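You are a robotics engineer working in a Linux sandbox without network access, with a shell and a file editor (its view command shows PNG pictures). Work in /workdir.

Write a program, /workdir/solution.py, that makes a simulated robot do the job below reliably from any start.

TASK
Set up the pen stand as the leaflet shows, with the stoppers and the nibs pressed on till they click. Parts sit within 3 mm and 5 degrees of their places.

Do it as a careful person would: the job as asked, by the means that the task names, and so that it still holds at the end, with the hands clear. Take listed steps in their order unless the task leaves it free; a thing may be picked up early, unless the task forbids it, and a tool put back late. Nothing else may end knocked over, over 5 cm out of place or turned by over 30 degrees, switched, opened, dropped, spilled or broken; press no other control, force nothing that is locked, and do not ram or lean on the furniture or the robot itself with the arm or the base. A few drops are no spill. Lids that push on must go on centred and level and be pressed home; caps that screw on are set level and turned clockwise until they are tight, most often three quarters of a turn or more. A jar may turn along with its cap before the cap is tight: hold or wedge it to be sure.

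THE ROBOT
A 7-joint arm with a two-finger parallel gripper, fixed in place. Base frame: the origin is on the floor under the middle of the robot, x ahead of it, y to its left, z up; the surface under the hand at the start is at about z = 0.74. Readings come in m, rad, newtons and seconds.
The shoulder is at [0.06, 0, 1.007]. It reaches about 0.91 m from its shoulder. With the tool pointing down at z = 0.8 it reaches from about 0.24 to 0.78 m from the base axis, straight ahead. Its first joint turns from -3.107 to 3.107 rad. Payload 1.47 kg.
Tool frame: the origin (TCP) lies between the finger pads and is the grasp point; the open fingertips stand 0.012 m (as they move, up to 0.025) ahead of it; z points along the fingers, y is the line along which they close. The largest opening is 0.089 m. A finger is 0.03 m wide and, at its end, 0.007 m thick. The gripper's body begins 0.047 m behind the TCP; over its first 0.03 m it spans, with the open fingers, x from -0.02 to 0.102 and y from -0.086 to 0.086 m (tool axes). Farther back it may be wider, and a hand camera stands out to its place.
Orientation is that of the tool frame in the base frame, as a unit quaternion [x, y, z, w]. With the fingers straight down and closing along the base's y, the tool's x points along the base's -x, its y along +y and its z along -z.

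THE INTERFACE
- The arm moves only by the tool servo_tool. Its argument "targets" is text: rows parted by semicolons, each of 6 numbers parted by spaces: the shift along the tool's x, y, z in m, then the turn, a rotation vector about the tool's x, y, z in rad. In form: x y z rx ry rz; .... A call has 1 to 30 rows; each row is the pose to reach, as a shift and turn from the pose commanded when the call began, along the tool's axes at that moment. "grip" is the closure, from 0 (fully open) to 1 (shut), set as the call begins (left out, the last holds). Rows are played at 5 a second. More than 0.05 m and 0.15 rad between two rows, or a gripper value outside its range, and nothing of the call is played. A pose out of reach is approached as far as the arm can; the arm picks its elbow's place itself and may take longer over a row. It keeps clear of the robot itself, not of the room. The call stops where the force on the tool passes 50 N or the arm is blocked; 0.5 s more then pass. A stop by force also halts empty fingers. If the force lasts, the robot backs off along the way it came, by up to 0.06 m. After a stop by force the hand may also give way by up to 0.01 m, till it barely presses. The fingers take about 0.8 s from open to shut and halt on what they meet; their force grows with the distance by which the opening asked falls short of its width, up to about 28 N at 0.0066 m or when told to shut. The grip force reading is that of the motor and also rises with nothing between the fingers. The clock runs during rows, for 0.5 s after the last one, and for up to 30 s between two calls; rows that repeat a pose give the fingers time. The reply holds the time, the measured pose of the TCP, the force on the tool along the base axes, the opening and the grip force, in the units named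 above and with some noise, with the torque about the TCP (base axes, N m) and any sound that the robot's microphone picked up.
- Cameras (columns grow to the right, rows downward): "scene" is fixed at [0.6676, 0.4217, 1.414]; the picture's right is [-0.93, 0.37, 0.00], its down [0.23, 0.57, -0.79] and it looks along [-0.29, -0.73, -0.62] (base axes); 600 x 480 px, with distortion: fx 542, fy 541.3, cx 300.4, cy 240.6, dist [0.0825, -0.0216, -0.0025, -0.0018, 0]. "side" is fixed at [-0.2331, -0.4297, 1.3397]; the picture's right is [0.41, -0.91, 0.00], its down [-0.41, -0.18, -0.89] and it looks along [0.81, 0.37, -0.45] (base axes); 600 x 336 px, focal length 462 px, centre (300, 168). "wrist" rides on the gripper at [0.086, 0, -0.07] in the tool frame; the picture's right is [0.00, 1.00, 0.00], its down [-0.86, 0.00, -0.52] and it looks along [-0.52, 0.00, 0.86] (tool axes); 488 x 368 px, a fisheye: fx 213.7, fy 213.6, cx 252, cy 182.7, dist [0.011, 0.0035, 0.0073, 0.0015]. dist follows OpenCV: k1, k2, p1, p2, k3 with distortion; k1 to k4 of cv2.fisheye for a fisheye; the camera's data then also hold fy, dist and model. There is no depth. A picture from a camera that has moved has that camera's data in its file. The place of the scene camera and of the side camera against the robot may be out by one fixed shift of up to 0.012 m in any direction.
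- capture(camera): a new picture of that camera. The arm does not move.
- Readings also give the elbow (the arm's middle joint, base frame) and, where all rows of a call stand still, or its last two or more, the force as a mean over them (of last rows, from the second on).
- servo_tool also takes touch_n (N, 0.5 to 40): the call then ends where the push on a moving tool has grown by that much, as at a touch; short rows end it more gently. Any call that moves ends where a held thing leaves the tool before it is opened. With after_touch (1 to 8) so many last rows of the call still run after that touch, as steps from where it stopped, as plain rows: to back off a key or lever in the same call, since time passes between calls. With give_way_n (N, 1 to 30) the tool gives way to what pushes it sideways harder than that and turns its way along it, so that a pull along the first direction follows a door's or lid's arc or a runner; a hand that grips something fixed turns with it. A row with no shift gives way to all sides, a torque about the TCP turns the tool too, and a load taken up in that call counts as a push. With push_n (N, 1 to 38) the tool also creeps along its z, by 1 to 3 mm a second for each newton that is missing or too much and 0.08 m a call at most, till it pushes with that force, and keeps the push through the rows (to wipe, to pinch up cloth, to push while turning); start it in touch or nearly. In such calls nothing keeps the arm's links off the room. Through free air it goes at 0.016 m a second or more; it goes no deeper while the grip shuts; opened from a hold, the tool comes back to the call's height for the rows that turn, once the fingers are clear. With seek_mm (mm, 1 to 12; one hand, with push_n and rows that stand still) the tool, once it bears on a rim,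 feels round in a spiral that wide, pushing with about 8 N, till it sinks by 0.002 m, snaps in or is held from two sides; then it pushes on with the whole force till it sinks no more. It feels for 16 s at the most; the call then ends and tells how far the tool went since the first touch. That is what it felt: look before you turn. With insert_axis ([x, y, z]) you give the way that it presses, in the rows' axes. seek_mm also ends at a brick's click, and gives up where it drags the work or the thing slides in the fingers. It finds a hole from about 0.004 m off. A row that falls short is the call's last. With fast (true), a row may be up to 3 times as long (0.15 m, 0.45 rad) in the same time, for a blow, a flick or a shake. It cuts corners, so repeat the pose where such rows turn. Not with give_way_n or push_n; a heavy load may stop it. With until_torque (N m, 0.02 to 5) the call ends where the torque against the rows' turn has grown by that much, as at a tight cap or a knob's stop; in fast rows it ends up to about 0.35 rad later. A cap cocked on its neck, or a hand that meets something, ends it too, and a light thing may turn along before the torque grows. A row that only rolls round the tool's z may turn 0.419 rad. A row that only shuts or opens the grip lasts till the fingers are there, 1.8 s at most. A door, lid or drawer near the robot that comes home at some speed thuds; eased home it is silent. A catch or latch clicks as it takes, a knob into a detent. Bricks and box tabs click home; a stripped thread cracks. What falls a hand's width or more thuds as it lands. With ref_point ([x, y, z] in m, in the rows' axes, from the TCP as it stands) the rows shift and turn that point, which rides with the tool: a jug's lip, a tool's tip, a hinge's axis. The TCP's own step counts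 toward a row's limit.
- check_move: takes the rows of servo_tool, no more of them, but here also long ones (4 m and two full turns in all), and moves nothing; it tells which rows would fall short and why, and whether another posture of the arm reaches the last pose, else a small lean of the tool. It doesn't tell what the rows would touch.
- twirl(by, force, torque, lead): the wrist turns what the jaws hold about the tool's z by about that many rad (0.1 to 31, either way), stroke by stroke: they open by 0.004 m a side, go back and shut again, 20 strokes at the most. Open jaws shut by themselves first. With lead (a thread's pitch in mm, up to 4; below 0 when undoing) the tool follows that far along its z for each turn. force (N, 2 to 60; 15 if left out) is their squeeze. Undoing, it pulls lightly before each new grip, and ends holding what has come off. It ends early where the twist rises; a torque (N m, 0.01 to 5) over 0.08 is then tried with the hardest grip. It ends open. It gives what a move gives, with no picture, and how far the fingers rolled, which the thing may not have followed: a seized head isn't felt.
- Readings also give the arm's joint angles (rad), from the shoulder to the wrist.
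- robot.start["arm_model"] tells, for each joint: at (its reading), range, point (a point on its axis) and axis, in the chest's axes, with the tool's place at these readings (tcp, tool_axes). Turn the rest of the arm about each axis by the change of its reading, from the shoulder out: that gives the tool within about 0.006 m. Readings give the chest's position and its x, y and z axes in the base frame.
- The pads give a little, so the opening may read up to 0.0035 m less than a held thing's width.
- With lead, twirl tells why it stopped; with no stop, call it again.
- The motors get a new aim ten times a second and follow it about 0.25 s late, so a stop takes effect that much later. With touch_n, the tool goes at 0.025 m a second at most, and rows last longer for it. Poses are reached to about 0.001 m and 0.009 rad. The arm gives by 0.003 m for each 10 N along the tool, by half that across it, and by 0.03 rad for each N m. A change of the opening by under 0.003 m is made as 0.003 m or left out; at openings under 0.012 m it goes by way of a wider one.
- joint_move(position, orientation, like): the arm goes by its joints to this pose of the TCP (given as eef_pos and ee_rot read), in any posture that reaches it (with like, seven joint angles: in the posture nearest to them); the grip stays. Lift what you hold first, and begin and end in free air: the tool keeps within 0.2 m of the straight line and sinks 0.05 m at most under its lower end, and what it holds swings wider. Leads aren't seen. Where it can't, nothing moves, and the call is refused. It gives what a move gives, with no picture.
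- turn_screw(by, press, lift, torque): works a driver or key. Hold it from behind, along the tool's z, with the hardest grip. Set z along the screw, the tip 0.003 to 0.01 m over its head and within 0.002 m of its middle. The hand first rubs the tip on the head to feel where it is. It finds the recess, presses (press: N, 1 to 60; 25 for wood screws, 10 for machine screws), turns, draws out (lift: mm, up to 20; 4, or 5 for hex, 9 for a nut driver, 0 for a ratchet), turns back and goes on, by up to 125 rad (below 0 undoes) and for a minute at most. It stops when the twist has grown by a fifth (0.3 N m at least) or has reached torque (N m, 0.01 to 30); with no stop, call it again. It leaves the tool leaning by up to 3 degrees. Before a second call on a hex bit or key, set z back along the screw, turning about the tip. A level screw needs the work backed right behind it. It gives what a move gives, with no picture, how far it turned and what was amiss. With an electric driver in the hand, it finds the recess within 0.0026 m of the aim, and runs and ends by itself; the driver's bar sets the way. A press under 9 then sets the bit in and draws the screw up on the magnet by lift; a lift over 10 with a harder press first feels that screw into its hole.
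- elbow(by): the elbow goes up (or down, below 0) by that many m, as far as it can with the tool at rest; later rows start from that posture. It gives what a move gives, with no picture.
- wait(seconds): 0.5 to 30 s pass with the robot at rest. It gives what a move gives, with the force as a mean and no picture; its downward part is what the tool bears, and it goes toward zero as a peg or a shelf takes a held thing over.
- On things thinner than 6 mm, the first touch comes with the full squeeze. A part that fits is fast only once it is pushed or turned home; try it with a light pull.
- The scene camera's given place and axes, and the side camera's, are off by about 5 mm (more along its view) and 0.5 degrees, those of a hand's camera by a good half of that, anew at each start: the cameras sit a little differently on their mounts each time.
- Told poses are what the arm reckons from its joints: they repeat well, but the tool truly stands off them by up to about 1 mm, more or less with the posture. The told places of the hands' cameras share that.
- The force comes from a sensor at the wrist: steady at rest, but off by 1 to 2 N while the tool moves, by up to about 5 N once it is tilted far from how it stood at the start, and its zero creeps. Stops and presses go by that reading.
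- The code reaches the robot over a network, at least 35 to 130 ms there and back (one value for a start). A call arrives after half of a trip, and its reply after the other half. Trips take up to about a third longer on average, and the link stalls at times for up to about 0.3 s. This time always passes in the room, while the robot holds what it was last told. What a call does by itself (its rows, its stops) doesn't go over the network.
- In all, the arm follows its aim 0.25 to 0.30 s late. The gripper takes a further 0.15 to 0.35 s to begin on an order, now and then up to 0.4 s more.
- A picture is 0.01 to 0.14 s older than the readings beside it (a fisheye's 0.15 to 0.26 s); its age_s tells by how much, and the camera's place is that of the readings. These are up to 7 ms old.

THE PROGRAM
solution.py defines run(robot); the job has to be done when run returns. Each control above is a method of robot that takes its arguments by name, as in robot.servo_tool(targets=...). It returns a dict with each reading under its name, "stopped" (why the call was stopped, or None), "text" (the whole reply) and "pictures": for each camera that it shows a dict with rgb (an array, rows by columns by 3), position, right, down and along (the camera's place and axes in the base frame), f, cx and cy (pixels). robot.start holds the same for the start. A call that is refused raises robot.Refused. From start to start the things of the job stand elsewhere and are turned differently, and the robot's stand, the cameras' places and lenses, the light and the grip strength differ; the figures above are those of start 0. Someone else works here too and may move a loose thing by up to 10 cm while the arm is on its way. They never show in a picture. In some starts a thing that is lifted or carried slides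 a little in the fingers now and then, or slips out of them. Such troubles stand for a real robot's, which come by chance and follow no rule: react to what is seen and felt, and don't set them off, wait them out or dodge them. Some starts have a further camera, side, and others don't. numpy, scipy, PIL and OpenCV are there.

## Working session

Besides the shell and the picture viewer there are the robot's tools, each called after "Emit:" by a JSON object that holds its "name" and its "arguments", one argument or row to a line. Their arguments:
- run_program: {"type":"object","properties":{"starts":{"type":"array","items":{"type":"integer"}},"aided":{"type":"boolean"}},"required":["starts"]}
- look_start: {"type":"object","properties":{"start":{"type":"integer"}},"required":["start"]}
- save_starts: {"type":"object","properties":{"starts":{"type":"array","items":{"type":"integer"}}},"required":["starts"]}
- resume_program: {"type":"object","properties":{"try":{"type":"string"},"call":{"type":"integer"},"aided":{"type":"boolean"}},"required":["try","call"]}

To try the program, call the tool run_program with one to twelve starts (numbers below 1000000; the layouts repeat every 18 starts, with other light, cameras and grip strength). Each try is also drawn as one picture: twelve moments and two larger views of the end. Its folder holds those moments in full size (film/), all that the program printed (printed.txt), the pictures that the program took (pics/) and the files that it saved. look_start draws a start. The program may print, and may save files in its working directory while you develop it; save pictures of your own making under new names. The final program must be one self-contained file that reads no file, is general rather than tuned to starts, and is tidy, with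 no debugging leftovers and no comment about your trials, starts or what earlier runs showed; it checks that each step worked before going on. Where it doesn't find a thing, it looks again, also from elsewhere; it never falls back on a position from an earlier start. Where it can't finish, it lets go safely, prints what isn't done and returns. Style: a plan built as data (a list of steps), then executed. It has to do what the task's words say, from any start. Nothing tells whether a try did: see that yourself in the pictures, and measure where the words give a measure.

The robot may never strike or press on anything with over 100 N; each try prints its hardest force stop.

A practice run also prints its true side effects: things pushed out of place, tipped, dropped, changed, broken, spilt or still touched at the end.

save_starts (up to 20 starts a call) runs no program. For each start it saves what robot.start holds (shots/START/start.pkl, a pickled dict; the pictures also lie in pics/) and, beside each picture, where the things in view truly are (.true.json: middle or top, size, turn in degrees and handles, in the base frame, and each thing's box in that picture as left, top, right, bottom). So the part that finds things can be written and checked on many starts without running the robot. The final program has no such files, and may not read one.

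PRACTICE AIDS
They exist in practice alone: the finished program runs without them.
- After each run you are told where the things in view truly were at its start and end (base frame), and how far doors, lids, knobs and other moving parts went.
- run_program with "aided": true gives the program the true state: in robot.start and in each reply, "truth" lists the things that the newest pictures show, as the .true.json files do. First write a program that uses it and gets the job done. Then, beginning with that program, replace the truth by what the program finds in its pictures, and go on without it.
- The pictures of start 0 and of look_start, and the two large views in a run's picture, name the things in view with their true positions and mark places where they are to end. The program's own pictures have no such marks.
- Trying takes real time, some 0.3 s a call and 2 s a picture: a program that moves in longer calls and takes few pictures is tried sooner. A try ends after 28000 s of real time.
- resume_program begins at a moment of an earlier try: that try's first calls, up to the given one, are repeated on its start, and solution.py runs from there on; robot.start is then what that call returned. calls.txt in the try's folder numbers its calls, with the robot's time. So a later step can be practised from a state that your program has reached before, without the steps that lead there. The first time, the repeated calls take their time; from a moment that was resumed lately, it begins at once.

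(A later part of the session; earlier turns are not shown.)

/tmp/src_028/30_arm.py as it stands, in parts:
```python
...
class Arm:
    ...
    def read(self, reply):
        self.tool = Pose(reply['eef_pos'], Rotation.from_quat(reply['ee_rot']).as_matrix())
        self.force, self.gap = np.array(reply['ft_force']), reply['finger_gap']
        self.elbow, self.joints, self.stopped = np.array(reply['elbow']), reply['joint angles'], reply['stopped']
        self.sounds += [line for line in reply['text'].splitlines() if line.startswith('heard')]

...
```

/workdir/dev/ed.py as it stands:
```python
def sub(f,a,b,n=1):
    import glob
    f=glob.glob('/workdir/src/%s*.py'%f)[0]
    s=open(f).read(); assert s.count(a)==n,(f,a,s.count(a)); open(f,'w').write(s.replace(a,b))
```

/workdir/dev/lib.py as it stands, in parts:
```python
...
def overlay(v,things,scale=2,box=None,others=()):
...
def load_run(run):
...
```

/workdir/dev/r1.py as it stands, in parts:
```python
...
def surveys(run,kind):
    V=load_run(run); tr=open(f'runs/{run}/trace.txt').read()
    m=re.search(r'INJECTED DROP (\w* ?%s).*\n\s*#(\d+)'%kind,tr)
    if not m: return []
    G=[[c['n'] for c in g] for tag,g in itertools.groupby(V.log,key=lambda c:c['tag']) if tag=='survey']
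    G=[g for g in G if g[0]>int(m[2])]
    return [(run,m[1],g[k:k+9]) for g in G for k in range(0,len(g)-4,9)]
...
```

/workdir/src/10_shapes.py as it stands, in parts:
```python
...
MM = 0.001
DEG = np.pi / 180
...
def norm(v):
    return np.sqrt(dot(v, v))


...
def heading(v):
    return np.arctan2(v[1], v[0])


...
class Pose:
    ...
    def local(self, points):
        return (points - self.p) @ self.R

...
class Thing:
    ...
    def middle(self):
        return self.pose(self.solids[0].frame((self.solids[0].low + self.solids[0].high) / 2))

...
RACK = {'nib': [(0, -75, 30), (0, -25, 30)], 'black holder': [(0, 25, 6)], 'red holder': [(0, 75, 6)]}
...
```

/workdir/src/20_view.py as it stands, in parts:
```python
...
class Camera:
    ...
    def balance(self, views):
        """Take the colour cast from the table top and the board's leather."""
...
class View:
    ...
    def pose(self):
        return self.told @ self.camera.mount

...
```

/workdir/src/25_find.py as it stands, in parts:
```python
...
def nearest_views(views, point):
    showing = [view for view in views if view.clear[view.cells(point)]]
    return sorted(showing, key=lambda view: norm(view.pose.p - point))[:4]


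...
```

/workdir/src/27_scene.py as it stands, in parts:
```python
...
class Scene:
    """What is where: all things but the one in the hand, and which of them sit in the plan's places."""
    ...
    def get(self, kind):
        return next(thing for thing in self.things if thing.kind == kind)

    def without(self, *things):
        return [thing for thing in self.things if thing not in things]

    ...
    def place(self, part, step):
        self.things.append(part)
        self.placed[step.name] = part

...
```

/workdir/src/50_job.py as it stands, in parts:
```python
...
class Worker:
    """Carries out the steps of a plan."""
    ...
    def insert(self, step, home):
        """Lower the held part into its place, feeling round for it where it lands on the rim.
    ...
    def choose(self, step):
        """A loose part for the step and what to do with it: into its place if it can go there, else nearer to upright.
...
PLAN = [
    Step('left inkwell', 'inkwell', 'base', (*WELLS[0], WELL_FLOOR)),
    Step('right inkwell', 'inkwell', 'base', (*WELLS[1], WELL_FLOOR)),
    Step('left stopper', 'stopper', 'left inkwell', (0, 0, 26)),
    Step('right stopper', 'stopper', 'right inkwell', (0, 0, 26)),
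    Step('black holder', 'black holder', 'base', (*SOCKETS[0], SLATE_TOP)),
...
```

Emit:
{"name": "run_program", "arguments": {
  "starts": [216,217,218,219,220,221,222,223,224,225,226,227],
  "aided": true
}}

```text
start 216: the program ran to its end; ended at 738 s after 319 calls; force stops 0; side effects: none; picture: runs/030_start216/film.png
truly, at the start (base frame, m): slate stand base middle [0.592, -0.115, 0.779], turned 132.0 degrees; china inkwell middle [0.717, -0.08, 0.766], turned 95.0 degrees; black pen holder middle [0.453, -0.23, 0.82], turned 48.0 degrees; china inkwell middle [0.427, -0.035, 0.766], turned 60.0 degrees; red pen holder middle [0.49, -0.263, 0.82], turned 48.0 degrees; brass stopper middle [0.573, -0.245, 0.764], turned -41.0 degrees; gilt nib middle [0.379, -0.163, 0.799], turned -132.0 degrees; brass stopper middle [0.504, 0.003, 0.764], turned 4.0 degrees; gilt nib middle [0.416, -0.196, 0.799], turned -132.0 degrees; nib block middle [0.434, -0.213, 0.768], turned -132.0 degrees; brown desk board middle [0.528, -0.102, 0.745], turned -132.0 degrees; leaflet middle [0.741, -0.335, 0.873], turned -124.0 degrees
truly, at the end (base frame, m): slate stand base middle [0.592, -0.115, 0.779], turned 132.0 degrees; china inkwell middle [0.624, -0.126, 0.776], turned 89.0 degrees; black pen holder middle [0.613, -0.182, 0.838], turned 63.0 degrees; china inkwell middle [0.584, -0.082, 0.776], turned 59.0 degrees; red pen holder middle [0.527, -0.087, 0.838], turned 67.0 degrees; brass stopper middle [0.624, -0.126, 0.8], turned -28.0 degrees; gilt nib middle [0.425, -0.139, 0.769], turned 150.0 degrees; brass stopper middle [0.584, -0.082, 0.8], turned -3.0 degrees; gilt nib middle [0.613, -0.182, 0.913], turned 133.0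 degrees; brown desk board middle [0.528, -0.102, 0.745], turned -132.0 degrees; nib block middle [0.434, -0.213, 0.768], turned -132.0 degrees
Looking again: the nib is no longer between the fingers
Looking again: no nib is in sight
Looking again: no nib is in sight
Looking again: no nib is in sight
Looking again: no nib is in sight
Not done: right nib

start 217: the program ran to its end; ended at 875 s after 391 calls; force stops 0; side effects: none; picture: runs/030_start217/film.png
truly, at the start (base frame, m): slate stand base middle [0.66, 0.152, 0.779], turned 90.0 degrees; china inkwell middle [0.659, 0.279, 0.766], turned -174.0 degrees; black pen holder middle [0.647, 0.031, 0.82], turned 90.0 degrees; china inkwell middle [0.737, 0.303, 0.766], turned -48.0 degrees; red pen holder middle [0.697, 0.031, 0.82], turned 90.0 degrees; brass stopper middle [0.451, 0.336, 0.752], turned 71.0 degrees; gilt nib middle [0.547, 0.031, 0.799], turned -90.0 degrees; brass stopper middle [0.513, 0.153, 0.764], turned -179.0 degrees; gilt nib middle [0.597, 0.031, 0.799], turned -90.0 degrees
truly, at the end (base frame, m): slate stand base middle [0.66, 0.152, 0.779], turned 90.0 degrees; china inkwell middle [0.675, 0.122, 0.776], turned 171.0 degrees; black pen holder middle [0.63, 0.088, 0.838], turned 95.0 degrees; china inkwell middle [0.675, 0.182, 0.776], turned -34.0 degrees; red pen holder middle [0.629, 0.216, 0.838], turned 104.0 degrees; brass stopper middle [0.675, 0.182, 0.8], turned 180.0 degrees; gilt nib middle [0.555, 0.05, 0.799], turned -72.0 degrees; brass stopper middle [0.675, 0.122, 0.8], turned 172.0 degrees; gilt nib middle [0.63, 0.088, 0.913], turned 91.0 degrees; nib block middle [0.622, 0.031, 0.768], turned -90.0 degrees; brown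 desk board middle [0.617, 0.176, 0.745], turned -90.0 degrees
Looking again: the nib is no longer between the fingers
Looking again: no nib is in sight
Looking again: no nib is in sight
Looking again: no nib is in sight
Looking again: no nib is in sight
Not done: right nib

start 218: the program ran to its end; ended at 559 s after 329 calls; force stops 0; side effects: none; picture: runs/030_start218/film.png
truly, at the start (base frame, m): slate stand base middle [0.636, 0.315, 0.779], turned -89.0 degrees; china inkwell middle [0.773, 0.442, 0.76], turned 85.0 degrees; black pen holder middle [0.634, 0.17, 0.82], turned 91.0 degrees; china inkwell middle [0.641, 0.463, 0.766], turned 80.0 degrees; red pen holder middle [0.684, 0.171, 0.82], turned 91.0 degrees; brass stopper middle [0.475, 0.279, 0.764], turned 149.0 degrees; gilt nib middle [0.534, 0.168, 0.799], turned -89.0 degrees; brass stopper middle [0.531, 0.334, 0.764], turned 121.0 degrees; gilt nib middle [0.584, 0.169, 0.799], turned -89.0 degrees; nib block middle [0.609, 0.17, 0.768], turned -89.0 degrees
truly, at the end (base frame, m): slate stand base middle [0.636, 0.315, 0.779], turned -89.0 degrees; china inkwell middle [0.62, 0.284, 0.776], turned -131.0 degrees; black pen holder middle [0.665, 0.379, 0.838], turned -104.0 degrees; china inkwell middle [0.619, 0.345, 0.776], turned 71.0 degrees; red pen holder middle [0.667, 0.252, 0.838], turned 96.0 degrees; brass stopper middle [0.62, 0.284, 0.8], turned 136.0 degrees; gilt nib middle [0.667, 0.252, 0.913], turned -52.0 degrees; brass stopper middle [0.619, 0.345, 0.8], turned 115.0 degrees; gilt nib middle [0.665, 0.379, 0.913], turned -89.0 degrees; nib block middle [0.609, 0.169, 0.768], turned -89.0 degrees; brown desk board middle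 [0.601, 0.314, 0.745], turned -89.0 degrees
Looking again: the inkwell did not stay as it was put down
Looking again: the nib is no longer between the fingers
The pen stand is set up.

start 219: the program ran to its end; ended at 800 s after 328 calls; force stops 0; side effects: none; picture: runs/030_start219/film.png
truly, at the start (base frame, m): slate stand base middle [0.535, 0.233, 0.779], turned 7.0 degrees; china inkwell middle [0.382, 0.254, 0.766], turned -73.0 degrees; black pen holder middle [0.55, 0.141, 0.82], turned 100.0 degrees; china inkwell middle [0.483, 0.408, 0.766], turned -45.0 degrees; red pen holder middle [0.599, 0.15, 0.82], turned 100.0 degrees; brass stopper middle [0.395, 0.186, 0.764], turned -90.0 degrees; gilt nib middle [0.452, 0.124, 0.799], turned -80.0 degrees; brass stopper middle [0.426, 0.328, 0.764], turned -28.0 degrees; gilt nib middle [0.501, 0.133, 0.799], turned -80.0 degrees; nib block middle [0.525, 0.137, 0.768], turned -80.0 degrees; clear pane middle [0.505, -0.395, 0.777], turned -90.0 degrees; clear pane middle [0.547, -0.395, 0.777], turned -90.0 degrees; clear pane middle [0.589, -0.395, 0.777], turned -90.0 degrees
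truly, at the end (base frame, m): slate stand base middle [0.535, 0.233, 0.779], turned 7.0 degrees; china inkwell middle [0.507, 0.213, 0.776], turned -86.0 degrees; black pen holder middle [0.467, 0.254, 0.838], turned 117.0 degrees; china inkwell middle [0.566, 0.22, 0.776], turned -85.0 degrees; red pen holder middle [0.594, 0.27, 0.838], turned 112.0 degrees; brass stopper middle [0.507, 0.213, 0.8], turned -93.0 degrees; gilt nib middle [0.473, 0.147, 0.799], turned -35.0 degrees; brass stopper middle [0.566, 0.22, 0.8], turned -50.0 degrees; gilt nib middle [0.467, 0.254, 0.913], turned 9.0 degrees; nib block middle [0.525, 0.137, 0.768], turned -80.0 degrees; brown desk board middle [0.496, 0.279, 0.745], turned -80.0 degrees; leaflet middle [0.819, 0.191, 0.873], turned -94.0 degrees
Looking again: the nib is no longer between the fingers
Looking again: no nib is in sight
Looking again: no nib is in sight
Looking again: no nib is in sight
Looking again: no nib is in sight
Not done: right nib

start 220: the program ran to its end; ended at 785 s after 442 calls; force stops 0; side effects: none; picture: runs/030_start220/film.png
truly, at the start (base frame, m): slate stand base middle [0.643, 0.1, 0.779], turned 91.0 degrees; china inkwell middle [0.775, 0.048, 0.76], turned 126.0 degrees; black pen holder middle [0.639, -0.022, 0.82], turned 90.0 degrees; china inkwell middle [0.498, 0.255, 0.766], turned 145.0 degrees; red pen holder middle [0.689, -0.022, 0.82], turned 90.0 degrees; brass stopper middle [0.595, 0.279, 0.764], turned -13.0 degrees; gilt nib middle [0.539, -0.022, 0.799], turned -90.0 degrees; brass stopper middle [0.529, 0.135, 0.764], turned 100.0 degrees; gilt nib middle [0.589, -0.022, 0.799], turned -90.0 degrees; nib block middle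 [0.614, -0.022, 0.768], turned -90.0 degrees; brown desk board middle [0.609, 0.123, 0.745], turned -90.0 degrees
truly, at the end (base frame, m): slate stand base middle [0.643, 0.1, 0.779], turned 91.0 degrees; china inkwell middle [0.658, 0.129, 0.776], turned 153.0 degrees; black pen holder middle [0.613, 0.035, 0.838], turned 101.0 degrees; china inkwell middle [0.658, 0.07, 0.776], turned 116.0 degrees; red pen holder middle [0.612, 0.164, 0.838], turned 89.0 degrees; brass stopper middle [0.658, 0.129, 0.8], turned -37.0 degrees; gilt nib middle [0.613, 0.035, 0.913], turned 90.0 degrees; brass stopper middle [0.658, 0.07, 0.8], turned 87.0 degrees; gilt nib middle [0.612, 0.164, 0.913], turned -174.0 degrees; brown desk board middle [0.609, 0.123, 0.745], turned -90.0 degrees; nib block middle [0.613, -0.023, 0.768], turned -90.0 degrees
Looking again: the inkwell is no longer between the fingers
Looking again: the stopper is no longer between the fingers
Looking again: the nib is no longer between the fingers
Looking again: the nib is not where it was
The pen stand is set up.

start 221: the program ran to its end; ended at 617 s after 293 calls; force stops 0; side effects: none; picture: runs/030_start221/film.png
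truly, at the start (base frame, m): slate stand base middle [0.633, 0.28, 0.779], turned -62.0 degrees; china inkwell middle [0.491, 0.19, 0.766], turned 170.0 degrees; black pen holder middle [0.658, 0.051, 0.82], turned 97.0 degrees; china inkwell middle [0.497, 0.315, 0.766], turned 55.0 degrees; red pen holder middle [0.707, 0.057, 0.82], turned 97.0 degrees; brass stopper middle [0.506, 0.039, 0.764], turned 5.0 degrees; gilt nib middle [0.558, 0.04, 0.799], turned -83.0 degrees; brass stopper middle [0.557, 0.139, 0.764], turned -101.0 degrees; gilt nib middle [0.608, 0.046, 0.799], turned -83.0 degrees; brown desk board middle [0.611, 0.192, 0.745], turned -83.0 degrees; nib block middle [0.633, 0.048, 0.768], turned -83.0 degrees
truly, at the end (base frame, m): slate stand base middle [0.634, 0.28, 0.779], turned -62.0 degrees; china inkwell middle [0.633, 0.246, 0.776], turned -152.0 degrees; black pen holder middle [0.63, 0.351, 0.838], turned 123.0 degrees; china inkwell middle [0.605, 0.3, 0.776], turned 51.0 degrees; red pen holder middle [0.689, 0.238, 0.838], turned 112.0 degrees; brass stopper middle [0.633, 0.246, 0.8], turned 23.0 degrees; gilt nib middle [0.591, 0.071, 0.754], turned -91.0 degrees; brass stopper middle [0.605, 0.3, 0.8], turned -86.0 degrees; gilt nib middle [0.63, 0.351, 0.913], turned -63.0 degrees; nib block middle [0.633, 0.049, 0.768], turned -83.0 degrees; brown desk board middle [0.611, 0.192, 0.745], turned -83.0 degrees
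Looking again: the inkwell is not where it was
Looking again: the nib is no longer between the fingers
Looking again: no nib can be reached
Looking again: no nib can be reached
Looking again: no nib can be reached
Looking again: no nib can be reached
Not done: right nib

start 222: the program ran to its end; ended at 803 s after 353 calls; force stops 0; side effects: none; picture: runs/030_start222/film.png
truly, at the start (base frame, m): slate stand base middle [0.625, -0.122, 0.779], turned -144.0 degrees; china inkwell middle [0.44, 0.026, 0.76], turned -139.0 degrees; black pen holder middle [0.492, -0.198, 0.82], turned 47.0 degrees; china inkwell middle [0.72, -0.018, 0.766], turned 47.0 degrees; red pen holder middle [0.529, -0.232, 0.82], turned 47.0 degrees; brass stopper middle [0.782, -0.053, 0.756], turned 140.0 degrees; gilt nib middle [0.419, -0.13, 0.799], turned -133.0 degrees; brass stopper middle [0.539, -0.029, 0.764], turned 78.0 degrees; gilt nib middle [0.455, -0.164, 0.799], turned -133.0 degrees; brown desk board middle [0.568, -0.071, 0.745], turned -133.0 degrees; nib block middle [0.474, -0.181, 0.768], turned -133.0 degrees
truly, at the end (base frame, m): slate stand base middle [0.625, -0.122, 0.779], turned -144.0 degrees; china inkwell middle [0.591, -0.127, 0.776], turned -14.0 degrees; black pen holder middle [0.694, -0.109, 0.838], turned 73.0 degrees; china inkwell middle [0.639, -0.092, 0.776], turned 38.0 degrees; red pen holder middle [0.591, -0.185, 0.838], turned 56.0 degrees; brass stopper middle [0.591, -0.127, 0.8], turned -12.0 degrees; gilt nib middle [0.694, -0.109, 0.913], turned -141.0 degrees; brass stopper middle [0.639, -0.092, 0.8], turned 70.0 degrees; gilt nib middle [0.569, -0.141, 0.793], turned -178.0 degrees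; brown desk board middle [0.568, -0.071, 0.745], turned -133.0 degrees; nib block middle [0.474, -0.181, 0.768], turned -133.0 degrees
Looking again: the nib is no longer between the fingers
Looking again: no nib is in sight
Looking again: no nib can be reached
Looking again: no nib can be reached
Looking again: no nib can be reached
Looking again: no nib can be reached
Not done: right nib

start 223: the program ran to its end; ended at 1108 s after 453 calls; force stops 0; side effects: none; picture: runs/030_start223/film.png
truly, at the start (base frame, m): slate stand base middle [0.634, 0.353, 0.779], turned -82.0 degrees; china inkwell middle [0.762, 0.308, 0.761], turned 93.0 degrees; black pen holder middle [0.649, 0.209, 0.82], turned 98.0 degrees; china inkwell middle [0.75, 0.485, 0.761], turned -66.0 degrees; red pen holder middle [0.698, 0.216, 0.82], turned 98.0 degrees; brass stopper middle [0.609, 0.504, 0.764], turned -161.0 degrees; gilt nib middle [0.55, 0.195, 0.799], turned -82.0 degrees; brass stopper middle [0.522, 0.315, 0.764], turned -76.0 degrees; gilt nib middle [0.599, 0.202, 0.799], turned -82.0 degrees; clear pane middle [0.605, -0.295, 0.777], turned -90.0 degrees; nib block middle [0.624, 0.206, 0.768], turned -82.0 degrees
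truly, at the end (base frame, m): slate stand base middle [0.633, 0.353, 0.779], turned -82.0 degrees; china inkwell middle [0.613, 0.381, 0.776], turned 59.0 degrees; black pen holder middle [0.654, 0.421, 0.838], turned 117.0 degrees; china inkwell middle [0.622, 0.321, 0.776], turned -50.0 degrees; red pen holder middle [0.672, 0.293, 0.838], turned 108.0 degrees; brass stopper middle [0.622, 0.321, 0.8], turned -175.0 degrees; gilt nib middle [0.654, 0.421, 0.913], turned -82.0 degrees; brass stopper middle [0.613, 0.381, 0.8], turned -84.0 degrees; gilt nib middle [0.644, 0.373, 0.793], turned -84.0 degrees; nib block middle [0.624, 0.205, 0.768], turned -82.0 degrees; brown desk board middle [0.599, 0.348, 0.745], turned -82.0 degrees
Looking again: the inkwell did not stay as it was put down
Looking again: the stopper is not where it was
Looking again: the nib is no longer between the fingers
Looking again: no nib is in sight
Looking again: no nib is in sight
Looking again: no nib is in sight
Looking again: no nib is in sight
Looking again: no nib is in sight
Not done: right nib

start 224: the program ran to its end; ended at 847 s after 372 calls; force stops 0; side effects: none; picture: runs/030_start224/film.png
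truly, at the start (base frame, m): slate stand base middle [0.611, 0.213, 0.779], turned -91.0 degrees; china inkwell middle [0.59, 0.338, 0.766], turned 166.0 degrees; black pen holder middle [0.604, 0.068, 0.82], turned 89.0 degrees; china inkwell middle [0.687, 0.346, 0.766], turned -174.0 degrees; red pen holder middle [0.654, 0.067, 0.82], turned 89.0 degrees; brass stopper middle [0.416, 0.359, 0.751], turned 24.0 degrees; gilt nib middle [0.504, 0.069, 0.799], turned -91.0 degrees; brass stopper middle [0.475, 0.155, 0.764], turned -19.0 degrees; gilt nib middle [0.554, 0.069, 0.799], turned -91.0 degrees; nib block middle [0.579, 0.068, 0.768], turned -91.0 degrees
truly, at the end (base frame, m): slate stand base middle [0.611, 0.213, 0.779], turned -91.0 degrees; china inkwell middle [0.595, 0.243, 0.776], turned 160.0 degrees; black pen holder middle [0.641, 0.276, 0.838], turned 104.0 degrees; china inkwell middle [0.594, 0.183, 0.776], turned -169.0 degrees; red pen holder middle [0.639, 0.148, 0.838], turned 99.0 degrees; brass stopper middle [0.594, 0.183, 0.8], turned 83.0 degrees; gilt nib middle [0.641, 0.276, 0.913], turned -91.0 degrees; brass stopper middle [0.595, 0.243, 0.8], turned -18.0 degrees; gilt nib middle [0.696, 0.217, 0.769], turned 80.0 degrees; nib block middle [0.579, 0.068, 0.768], turned -91.0 degrees; brown desk board middle [0.576, 0.213, 0.745], turned -91.0 degrees
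Looking again: the nib is no longer between the fingers
Looking again: no nib is in sight
Looking again: no nib is in sight
Looking again: no nib is in sight
Looking again: no nib is in sight
Looking again: no nib is in sight
Not done: right nib

start 225: the program ran to its end; ended at 675 s after 334 calls; force stops 0; side effects: none; picture: runs/030_start225/film.png
truly, at the start (base frame, m): slate stand base middle [0.652, 0.112, 0.779], turned -179.0 degrees; china inkwell middle [0.446, 0.227, 0.76], turned 105.0 degrees; black pen holder middle [0.653, 0.002, 0.82], turned 92.0 degrees; china inkwell middle [0.598, 0.316, 0.766], turned 18.0 degrees; red pen holder middle [0.703, 0.004, 0.82], turned 92.0 degrees; brass stopper middle [0.502, 0.142, 0.764], turned -51.0 degrees; gilt nib middle [0.553, 0.0, 0.799], turned -88.0 degrees; brass stopper middle [0.621, 0.235, 0.764], turned 27.0 degrees; gilt nib middle [0.603, 0.001, 0.799], turned -88.0 degrees; brown desk board middle [0.618, 0.147, 0.745], turned -88.0 degrees; nib block middle [0.628, 0.002, 0.768], turned -88.0 degrees
truly, at the end (base frame, m): slate stand base middle [0.652, 0.111, 0.779], turned -179.0 degrees; china inkwell middle [0.622, 0.127, 0.776], turned -165.0 degrees; black pen holder middle [0.716, 0.082, 0.838], turned 95.0 degrees; china inkwell middle [0.682, 0.127, 0.776], turned -4.0 degrees; red pen holder middle [0.588, 0.08, 0.838], turned 100.0 degrees; brass stopper middle [0.622, 0.127, 0.8], turned -62.0 degrees; gilt nib middle [0.572, 0.035, 0.769], turned -131.0 degrees; brass stopper middle [0.682, 0.127, 0.8], turned 13.0 degrees; gilt nib middle [0.716, 0.082, 0.913], turned 180.0 degrees; nib block middle [0.627, 0.002, 0.768], turned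 -88.0 degrees; brown desk board middle [0.618, 0.146, 0.745], turned -88.0 degrees
Looking again: the inkwell is not where it was
Looking again: the nib is no longer between the fingers
Looking again: no nib is in sight
Looking again: no nib can be reached
Looking again: no nib can be reached
Looking again: no nib is in sight
Not done: right nib

start 226: the program ran to its end; ended at 1017 s after 413 calls; force stops 0; side effects: none; picture: runs/030_start226/film.png
truly, at the start (base frame, m): slate stand base middle [0.548, 0.205, 0.779], turned -90.0 degrees; china inkwell middle [0.485, 0.369, 0.766], turned -132.0 degrees; black pen holder middle [0.543, 0.06, 0.82], turned 90.0 degrees; china inkwell middle [0.676, 0.359, 0.76], turned -130.0 degrees; red pen holder middle [0.593, 0.06, 0.82], turned 90.0 degrees; brass stopper middle [0.642, 0.252, 0.764], turned 172.0 degrees; gilt nib middle [0.443, 0.06, 0.799], turned -90.0 degrees; brass stopper middle [0.425, 0.24, 0.764], turned -75.0 degrees; gilt nib middle [0.493, 0.06, 0.799], turned -90.0 degrees; brown desk board middle [0.513, 0.205, 0.745], turned -90.0 degrees
truly, at the end (base frame, m): slate stand base middle [0.548, 0.205, 0.779], turned -90.0 degrees; china inkwell middle [0.532, 0.235, 0.776], turned -144.0 degrees; black pen holder middle [0.578, 0.269, 0.838], turned 115.0 degrees; china inkwell middle [0.532, 0.174, 0.776], turned -166.0 degrees; red pen holder middle [0.578, 0.141, 0.838], turned 100.0 degrees; brass stopper middle [0.532, 0.174, 0.8], turned 157.0 degrees; gilt nib middle [0.578, 0.269, 0.913], turned -90.0 degrees; brass stopper middle [0.532, 0.235, 0.8], turned -82.0 degrees; gilt nib middle [0.56, 0.227, 0.793], turned -49.0 degrees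; nib block middle [0.518, 0.06, 0.768], turned -90.0 degrees; brown desk board middle [0.513, 0.205, 0.745], turned -90.0 degrees; leaflet middle [0.808, 0.212, 0.873], turned -86.0 degrees
Looking again: the stopper did not stay as it was put down
Looking again: the nib is no longer between the fingers
Looking again: no nib is in sight
Looking again: no nib is in sight
Looking again: no nib is in sight
Looking again: no nib is in sight
Looking again: no nib is in sight
Not done: right nib

start 227: the program ran to its end; ended at 995 s after 413 calls; force stops 0; side effects: none; picture: runs/030_start227/film.png
truly, at the start (base frame, m): slate stand base middle [0.577, 0.197, 0.779], turned 6.0 degrees; china inkwell middle [0.583, 0.379, 0.766], turned -68.0 degrees; black pen holder middle [0.548, 0.078, 0.82], turned 91.0 degrees; china inkwell middle [0.351, 0.21, 0.76], turned 102.0 degrees; red pen holder middle [0.598, 0.079, 0.82], turned 91.0 degrees; brass stopper middle [0.346, 0.373, 0.752], turned -73.0 degrees; gilt nib middle [0.448, 0.077, 0.799], turned -89.0 degrees; brass stopper middle [0.457, 0.318, 0.764], turned -115.0 degrees; gilt nib middle [0.498, 0.078, 0.799], turned -89.0 degrees; clear pane middle [0.505, -0.395, 0.777], turned -90.0 degrees; clear pane middle [0.547, -0.395, 0.777], turned -90.0 degrees; nib block middle [0.523, 0.078, 0.768], turned -89.0 degrees; clear pane middle [0.589, -0.395, 0.777], turned -90.0 degrees; backing board middle [0.63, -0.395, 0.777], turned -90.0 degrees; slotted pane stand middle [0.608, -0.395, 0.748], turned -90.0 degrees; backing board middle [0.672, -0.395, 0.777], turned -90.0 degrees
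truly, at the end (base frame, m): slate stand base middle [0.577, 0.197, 0.779], turned 6.0 degrees; china inkwell middle [0.548, 0.177, 0.776], turned -90.0 degrees; black pen holder middle [0.51, 0.219, 0.838], turned 107.0 degrees; china inkwell middle [0.608, 0.184, 0.776], turned 138.0 degrees; red pen holder middle [0.637, 0.233, 0.838], turned 101.0 degrees; brass stopper middle [0.608, 0.184, 0.8], turned 142.0 degrees; gilt nib middle [0.51, 0.219, 0.913], turned 6.0 degrees; brass stopper middle [0.548, 0.177, 0.8], turned -137.0 degrees; gilt nib middle [0.508, 0.164, 0.793], turned 14.0 degrees; nib block middle [0.523, 0.078, 0.768], turned -89.0 degrees; brown desk board middle [0.517, 0.223, 0.745], turned -89.0 degrees
Looking again: the inkwell is not where it was
Looking again: the nib is no longer between the fingers
Looking again: no nib is in sight
Looking again: no nib is in sight
Looking again: no nib is in sight
Looking again: no nib is in sight
Looking again: no nib is in sight
Not done: right nib
```

```bash
cd /workdir; cat dev/k8.py; cat dev/r4.py; cat dev/mont.py | head -20; for s in 216 217 218 219 220 221 222 223 224 225 226 227; do grep -h INJECTED runs/030_start$s/trace.txt; grep -h -A6 -m2 '^> survey [12]' runs/030_start$s/trace.txt | grep -m1 -oE '#[0-9]+ '; done | paste - - 
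```

```text
# one survey with the lodged checks printed: RUN n0 [N]
from lib import *
import lib,itertools
def job(a):
    run,n0,N=a; out=[]
    V=load_run(run); ns=[c['n'] for c in V.log if c['n']>=n0][:N]; views=[V[n] for n in ns]; V.cam.balance(views[:1])
    f=lib.confirm_lodged; g=lib.confirm
    def lodged(part,*a):
        seen=[]
        def conf(p,*b,**k):
            r=g(p,*b,**k); seen.append('%.2f t%.0f %s'%(r,p.pose.tilt/DEG,(p.middle*1000).round(1))); return r
        lib.confirm=conf; r=f(part,*a); lib.confirm=g
        if len(seen)>1: out.append('   %s %s'%(part.kind,seen))
        return r
    lib.confirm_lodged=lodged
    S=Scene(PLAN,views); lib.confirm_lodged=f
    T=[t for t in truth_things({(t['name'],tuple(np.round(t['centre'],2))):t for v in views for t in v.truth or []}.values()) if t.kind in STOCK]
    for t in T:
        c=np.array(t.truth['centre']); m=min([u for u in S.things if u.kind==t.kind] or [S.things[0]],key=lambda u:norm(u.middle-c))
        if norm(m.middle-c)>.002 or abs(m.pose.tilt/DEG-t.truth['tilt'])>3 or 3<t.truth['tilt']<45: out.append('  %s %s t%d: err %s t%.0f'%(t.kind,c,t.truth['tilt'],((m.middle-c)*1000).round(1),m.pose.tilt/DEG))
    return f'{run} #{n0} {S.complete}\n'+'\n'.join(out)
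if __name__=='__main__':
    from multiprocessing import Pool
    for l in Pool(2).imap(job,[(a.split(':')[0],int(a.split(':')[1]),5) for a in sys.argv[1:]]): print(l,flush=True)
# planner on the real scenes after an injected drop
from r1 import *
def job(a):
    run,kind,g=a; V=load_run(run); V.cam.balance([V[g[0]]]); views=[V[k] for k in g[:5]]; S=Scene(PLAN,views)
    W=Worker.__new__(Worker); W.scene=S; t0=time.time(); out=f'{run} #{g[0]} '; kind=kind.strip()
    T=[t.truth for v in views for t in truth_things(v.truth) if t.kind==kind and t.truth['tilt']>10]
    if T: out+='true %s t%d '%(T[0]['centre'],T[0]['tilt'])
    S.things=[t for t in S.things if not(t.kind==kind and t.standing and t not in S.placed.values())]
    step=next((s for s in PLAN if s.kind==kind and s.name not in S.placed and s.on in S.placed),None)
    if not step or not S.loose(kind): return out+'none',None
    first=Thing(kind,S.loose(kind)[0].pose); out+='%s t%.0f: '%(first.middle.round(3),first.pose.tilt/DEG)
    im=np.hstack([cv2.resize(overlay(v,[first],3,(first.middle,50),S.without(*S.loose(kind))),(280,280)) for v in nearest_views(views,first.middle)[:1]])
    for k in range(4):
        try: part,T,seat=W.choose(step)
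        except Trouble as e: out+=' FAIL '; break
        out+='%d>%d(%d,%d;w%.0f;%.0f) '%(part.pose.tilt/DEG+.5,T.goal.tilt/DEG+.5,180-T.pick.tilt/DEG+.5,180-T.place.tilt/DEG+.5,T.hold.width*1e3,T.cost)
        part.pose=T.place@T.hold.pose
        if seat: break
    return out+'%.0fs'%(time.time()-t0),im
if __name__=='__main__':
    from multiprocessing import Pool
    jobs=[j for r in sorted(glob.glob(f'runs/{sys.argv[1]}*/shots.pkl')) for kind in sys.argv[4:] for j in surveys(r.split('/')[1],kind)[:int(sys.argv[3])]]; ims=[]
    for l,im in Pool(2).imap(job,jobs):
        print(l,flush=True)
        if im is not None: ims.append(im)
    while len(ims)%5: ims.append(ims[0]*0)
    cv2.imwrite('/tmp/a.png',np.vstack([np.hstack(ims[k:k+5]) for k in range(0,len(ims),5)]))
import sys,cv2,numpy as np
def mont(files,out,cols,scale=1.0,labels=None):
    ims=[cv2.imread(f) if isinstance(f,str) else f for f in files]
    ims=[cv2.resize(i,None,fx=scale,fy=scale,interpolation=cv2.INTER_CUBIC if scale>1 else cv2.INTER_AREA) for i in ims]
    h=max(i.shape[0] for i in ims);w=max(i.shape[1] for i in ims)
    rows=(len(ims)+cols-1)//cols
    M=np.zeros((rows*h,cols*w,3),np.uint8)
    for k,i in enumerate(ims):
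        r,c=divmod(k,cols);M[r*h:r*h+i.shape[0],c*w:c*w+i.shape[1]]=i
        if labels: cv2.putText(M,str(labels[k]),(c*w+4,r*h+16),0,0.55,(0,255,255),2)
    cv2.imwrite(out,M)
if __name__=='__main__':
    mont(sys.argv[4:],sys.argv[1],int(sys.argv[2]),float(sys.argv[3]),[f.split('/')[-1][:-4] for f in sys.argv[4:]])
   INJECTED DROP nib (412.2 -146.4 968.2)	#188 
   INJECTED DROP nib (547.1 31.5 968.3)	#253 
   INJECTED DROP nib (532.5 167.8 968.0)	#57 
   INJECTED DROP nib (451.3 124.1 968.5)	#193 
   INJECTED DROP nib (603.9 15.5 968.9)	#58 
   INJECTED DROP nib (555.7 38.5 972.1)	#18 
   INJECTED DROP nib (540.2 -145.7 968.4)	#213 
   INJECTED DROP nib (630.6 334.2 970.8)	#90 
   INJECTED DROP nib (593.4 163.7 968.4)	#202 
   INJECTED DROP nib (565.9 29.9 967.7)	#20 
   INJECTED DROP nib (550.5 203.5 969.1)	#140 
   INJECTED DROP nib (503.3 153.3 968.1)	#18 
```

```bash
cd /workdir; cat dev/k6.py; cat dev/k7.py
```

```text
# regression: Scene() on logged surveys against truth
from lib import *
import itertools,time
def job(a):
    run,g=a
    V=load_run(run); V.cam.balance([V[g[0]]]); t0=time.time()
    if g[0]<6: V.cam.mount=Pose()
    out=''
    for n in (5,9):
        views=[V[k] for k in g[:n]]
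        try: S=Scene(PLAN,views)
        except Trouble as e: S=None; out+=' '+str(e)
        if S and S.complete or len(g)<=n: break
    if not S: return f'{run} #{g[0]} FAIL {out}'
    tr={(t['name'],tuple(np.round(t['centre'],2))):t for v in views for t in v.truth or []}
    T=[t for t in truth_things(tr.values()) if t.kind in STOCK]
    mine=[t for t in S.things if t.kind in STOCK]
    for t in T:
        c=np.array(t.truth['centre']); m=[u for u in mine if u.kind==t.kind and norm(u.middle-c)<.008]
        if not m: out+=' MISS %s%s t%d'%(t.kind,c,t.truth['tilt'])
        elif norm(m[0].middle-c)>.004 or abs(m[0].pose.tilt/DEG-t.truth['tilt'])>10: out+=' OFF %s%s t%d/%d'%(t.kind,((m[0].middle-c)*1000).round(1),m[0].pose.tilt/DEG,t.truth['tilt'])
    for u in mine:
        if T and not any(u.kind==t.kind and norm(u.middle-t.truth['centre'])<.008 for t in T): out+=' FALSE %s%s'%(u.kind,u.middle.round(3))
    return f'{run} #{g[0]} v{len(views)} placed{len(S.placed)-1} {"" if S.complete else "INCOMPLETE"} {time.time()-t0:.0f}s'+out
if __name__=='__main__':
    from multiprocessing import Pool
    jobs=[]
    for pat in sys.argv[1:]:
      for r in sorted(glob.glob(f'runs/{pat}*/shots.pkl')):
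        run=r.split('/')[1]; V=load_run(run); G=[[c['n'] for c in g] for tag,g in itertools.groupby(V.log,key=lambda c:c['tag'] in ('survey','look_for_board')) if tag]
        G=[g for g in G if len(g)>=5]
        jobs+=[(run,g[:9]) for g in G[:3]+G[3:][-1:]]
    n=0
    for l in Pool(2).imap(job,jobs):
        n+=1
        if any(w in l for w in('MISS','OFF','FALSE','FAIL','INCOM')): print(l,flush=True)
    print(n,'surveys')
from lib import *
import lib,itertools
run,n0=sys.argv[1],int(sys.argv[2]); N=int(sys.argv[3]) if len(sys.argv)>3 else 5
V=load_run(run); g=[c['n'] for c in V.log if c['n']>=n0][:N]; V.cam.balance([V[g[0]]]); views=[V[k] for k in g]
_c=lib.confirm; _r=lib.refit; E=[0]
def r(*a,**k): E[0]=_r(*a,**k); return E[0]
def c(part,views,others,*a,**k):
    s=_c(part,views,others,*a,**k); print(part.kind,part.middle.round(4),'t%.0f'%(part.pose.tilt/DEG),'%.2f e%.2f'%(s,E[0]),np.round(colour_check(part,views,others),2)); return s
lib.confirm=c; lib.refit=r
_m=lib.make_out
def m(kind,spot,*a):
    s=_m(kind,spot,*a); print("  make_out",kind,spot.round(3),"%.2f"%s[0]); return s
lib.make_out=m
S=Scene(PLAN,views)
P=np.array([float(x) for x in sys.argv[4].split(',')]) if len(sys.argv)>4 else S.get('base').middle

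if len(sys.argv)>4:
    ims=[overlay(v,[t for t in S.things if t.kind in STOCK and norm(t.middle-P)<.05],5,(P,30),S.things) for v in views[1:]]
    cv2.imwrite('/tmp/b.png',np.hstack([i for i in ims if i.shape[:2]==(300,300)][:6]))
```

```bash
cd /workdir; cat > dev/n1.py <<'EOF'
# surveys after a drop of KIND: finder vs truth, then the planner.  usage: n1.py KIND MAXSURVEYS RUNPREFIX...
from lib import *
import itertools,time,re
KIND=sys.argv[1]
def surveys(run):
    L=open(f'runs/{run}/trace.txt').read(); m=re.search(r'the [a-z ]*%s is no longer'%KIND,L)
    if not m: return []
    n0=int(re.findall(r'#(\d+) ',L[:m.start()])[-1]); V=load_run(run)
    G=[[c['n'] for c in g] for tag,g in itertools.groupby(V.log,key=lambda c:c['tag'] in ('survey','look_for_board')) if tag]
    G=[g for g in G if g[0]>n0][:1]
    if not G: return []
    hi=[k for k,n in enumerate(G[0]) if next(c for c in V.log if c['n']==n)['p'][2]>1.06 and (k==0 or next(c for c in V.log if c['n']==G[0][k-1])['p'][2]<1.06)]
    return [G[0][a:b] for a,b in zip(hi,hi[1:]+[None])]
def job(a):
    run,g=a; V=load_run(run); V.cam.balance([V[g[0]]]); t0=time.time()
    for n in (5,9):
        views=[V[k] for k in g[:n]]; S=Scene(PLAN,views)
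        if S.complete or len(g)<=n: break
    T=[t for t in {tuple(np.round(t['centre'],2)):t for v in views for t in v.truth or [] if KIND in t['name']}.values()]
    B=S.get('base'); K=S.get('block')
    T=[t for t in T if t['centre'][2]<0.83 and min(norm(K.pose(np.array(at)*MM)[:2]-t['centre'][:2]) for k in RACK for at in RACK[k])+t['tilt']>.003]
    out=f'{run} #{g[0]} v{len(views)} '
    if not T: return out+'no truth',None
    t=T[0]; c=np.array(t['centre']); out+='t%d y%d z%.0f base%s block%s '%(t['tilt'],t['yaw'],c[2]*1e3,(B.pose.local(c)[:2]*1e3).round(),(K.pose.local(c)[:2]*1e3).round())
    mine=[u for u in S.things if KIND in u.kind and u not in S.placed.values()]
    ok=[u for u in mine if norm(u.middle-c)<.006]
    ims=[cv2.resize(overlay(v,ok,4,(c,35),S.without(*ok)),(200,200)) for v in nearest_views(views,c)[:2]]
    im=np.vstack(ims+[np.zeros((200,200,3),np.uint8)]*(2-len(ims))); cv2.putText(im,run[-3:],(3,15),0,.5,(0,255,255),1)
    if not ok: return out+'MISS '+' '.join(str(u.middle.round(3)) for u in mine),im
    u=ok[0]; out+='err%.1f t%.0f y%.0f: '%(norm(u.middle-c)*1e3,u.pose.tilt/DEG,heading(u.pose.R[:,0])/DEG)
    W=Worker.__new__(Worker); W.scene=S
    step=next((s for s in PLAN if s.kind==u.kind and s.name not in S.placed and s.on in S.placed),None)
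    loose=S.loose; S.loose=lambda *k:[p for p in loose(*k) if p is u or p.kind!=u.kind]
    pickle.dump((S.things,S.placed,S.table,u,step),open(f'/tmp/scene_{run}.pkl','wb'))
    for k in range(4):
        try: part,T,seat=W.choose(step)
        except Trouble as e: out+=' FAIL '; break
        out+='%d>%d(%d,%d;w%.0f;%.0f) '%(part.pose.tilt/DEG+.5,T.goal.tilt/DEG+.5,180-T.pick.tilt/DEG+.5,180-T.place.tilt/DEG+.5,T.hold.width*1e3,T.cost)
        part.pose=T.place@T.hold.pose
        if seat: break
    return out+'%.0fs'%(time.time()-t0),im
if __name__=='__main__':
    from multiprocessing import Pool
    jobs=[(r.split('/')[1],g) for p in sys.argv[3:] for r in sorted(glob.glob(f'runs/{p}*/shots.pkl')) for g in surveys(r.split('/')[1])[:int(sys.argv[2])]]; ims=[]
    for l,im in Pool(2).imap(job,jobs):
        print(l,flush=True)
        if im is not None: ims.append(im)
    while len(ims)%6: ims.append(ims[0]*0)
    cv2.imwrite('/tmp/a.png',np.vstack([np.hstack(ims[k:k+6]) for k in range(0,len(ims),6)]))
EOF
cat > /tmp/t3.py <<'EOF'
import sys; sys.path.insert(0,'dev')
from ed import sub
sub('25',"""              'nib': (90,)}""","""              'nib': (0, 90)}""")
EOF
python3 /tmp/t3.py; export OMP_NUM_THREADS=1 OPENBLAS_NUM_THREADS=1; time python3 dev/n1.py nib 1 030
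```

```text
030_start216 #189 v9 t0 y150 z769 base[ 94. 140.] block[49. 57.] MISS 
030_start217 #255 v9 t0 y-72 z799 base[-101.  105.] block[20. 67.] MISS 
030_start218 #269 v5 t0 y-89 z768 base[145. -28.] block[-0. -2.] MISS [0.533 0.167 0.799]
030_start219 #195 v9 t0 y-35 z799 base[-72. -78.] block[19. 49.] MISS 
030_start220 #256 v5 t75 y12 z783 base[-98.  39.] block[24.  9.] err1.0 t90 y-178: 90>0(60,30;w8;14) 12s
030_start221 #216 v5 t90 y-91 z754 base[ 166. -135.] block[27. 39.] err1.1 t90 y-86:  FAIL 20s
030_start222 #215 v5 t0 y-178 z793 base[ 56. -18.] block[ 95. -43.] err2.6 t0 y90: 0>0(24,24;w8;10) 17s
030_start223 #282 v8 t0 y-84 z793 base[-18.  13.] block[164. -43.] MISS [0.55  0.194 0.799]
030_start224 #203 v9 t0 y80 z769 base[-7. 85.] block[ 152. -115.] MISS [0.504 0.068 0.799]
030_start225 #237 v9 t0 y-131 z769 base[82. 75.] block[35. 55.] MISS 
030_start226 #231 v9 t0 y-49 z793 base[-23.  13.] block[168. -43.] MISS [0.442 0.059 0.799]
030_start227 #230 v5 t0 y14 z793 base[-72. -24.] block[86. 14.] err0.6 t0 y90: 0>0(0,0;w8;3) 23s
real	2m37.316s
user	5m0.545s
sys	0m1.920s
```

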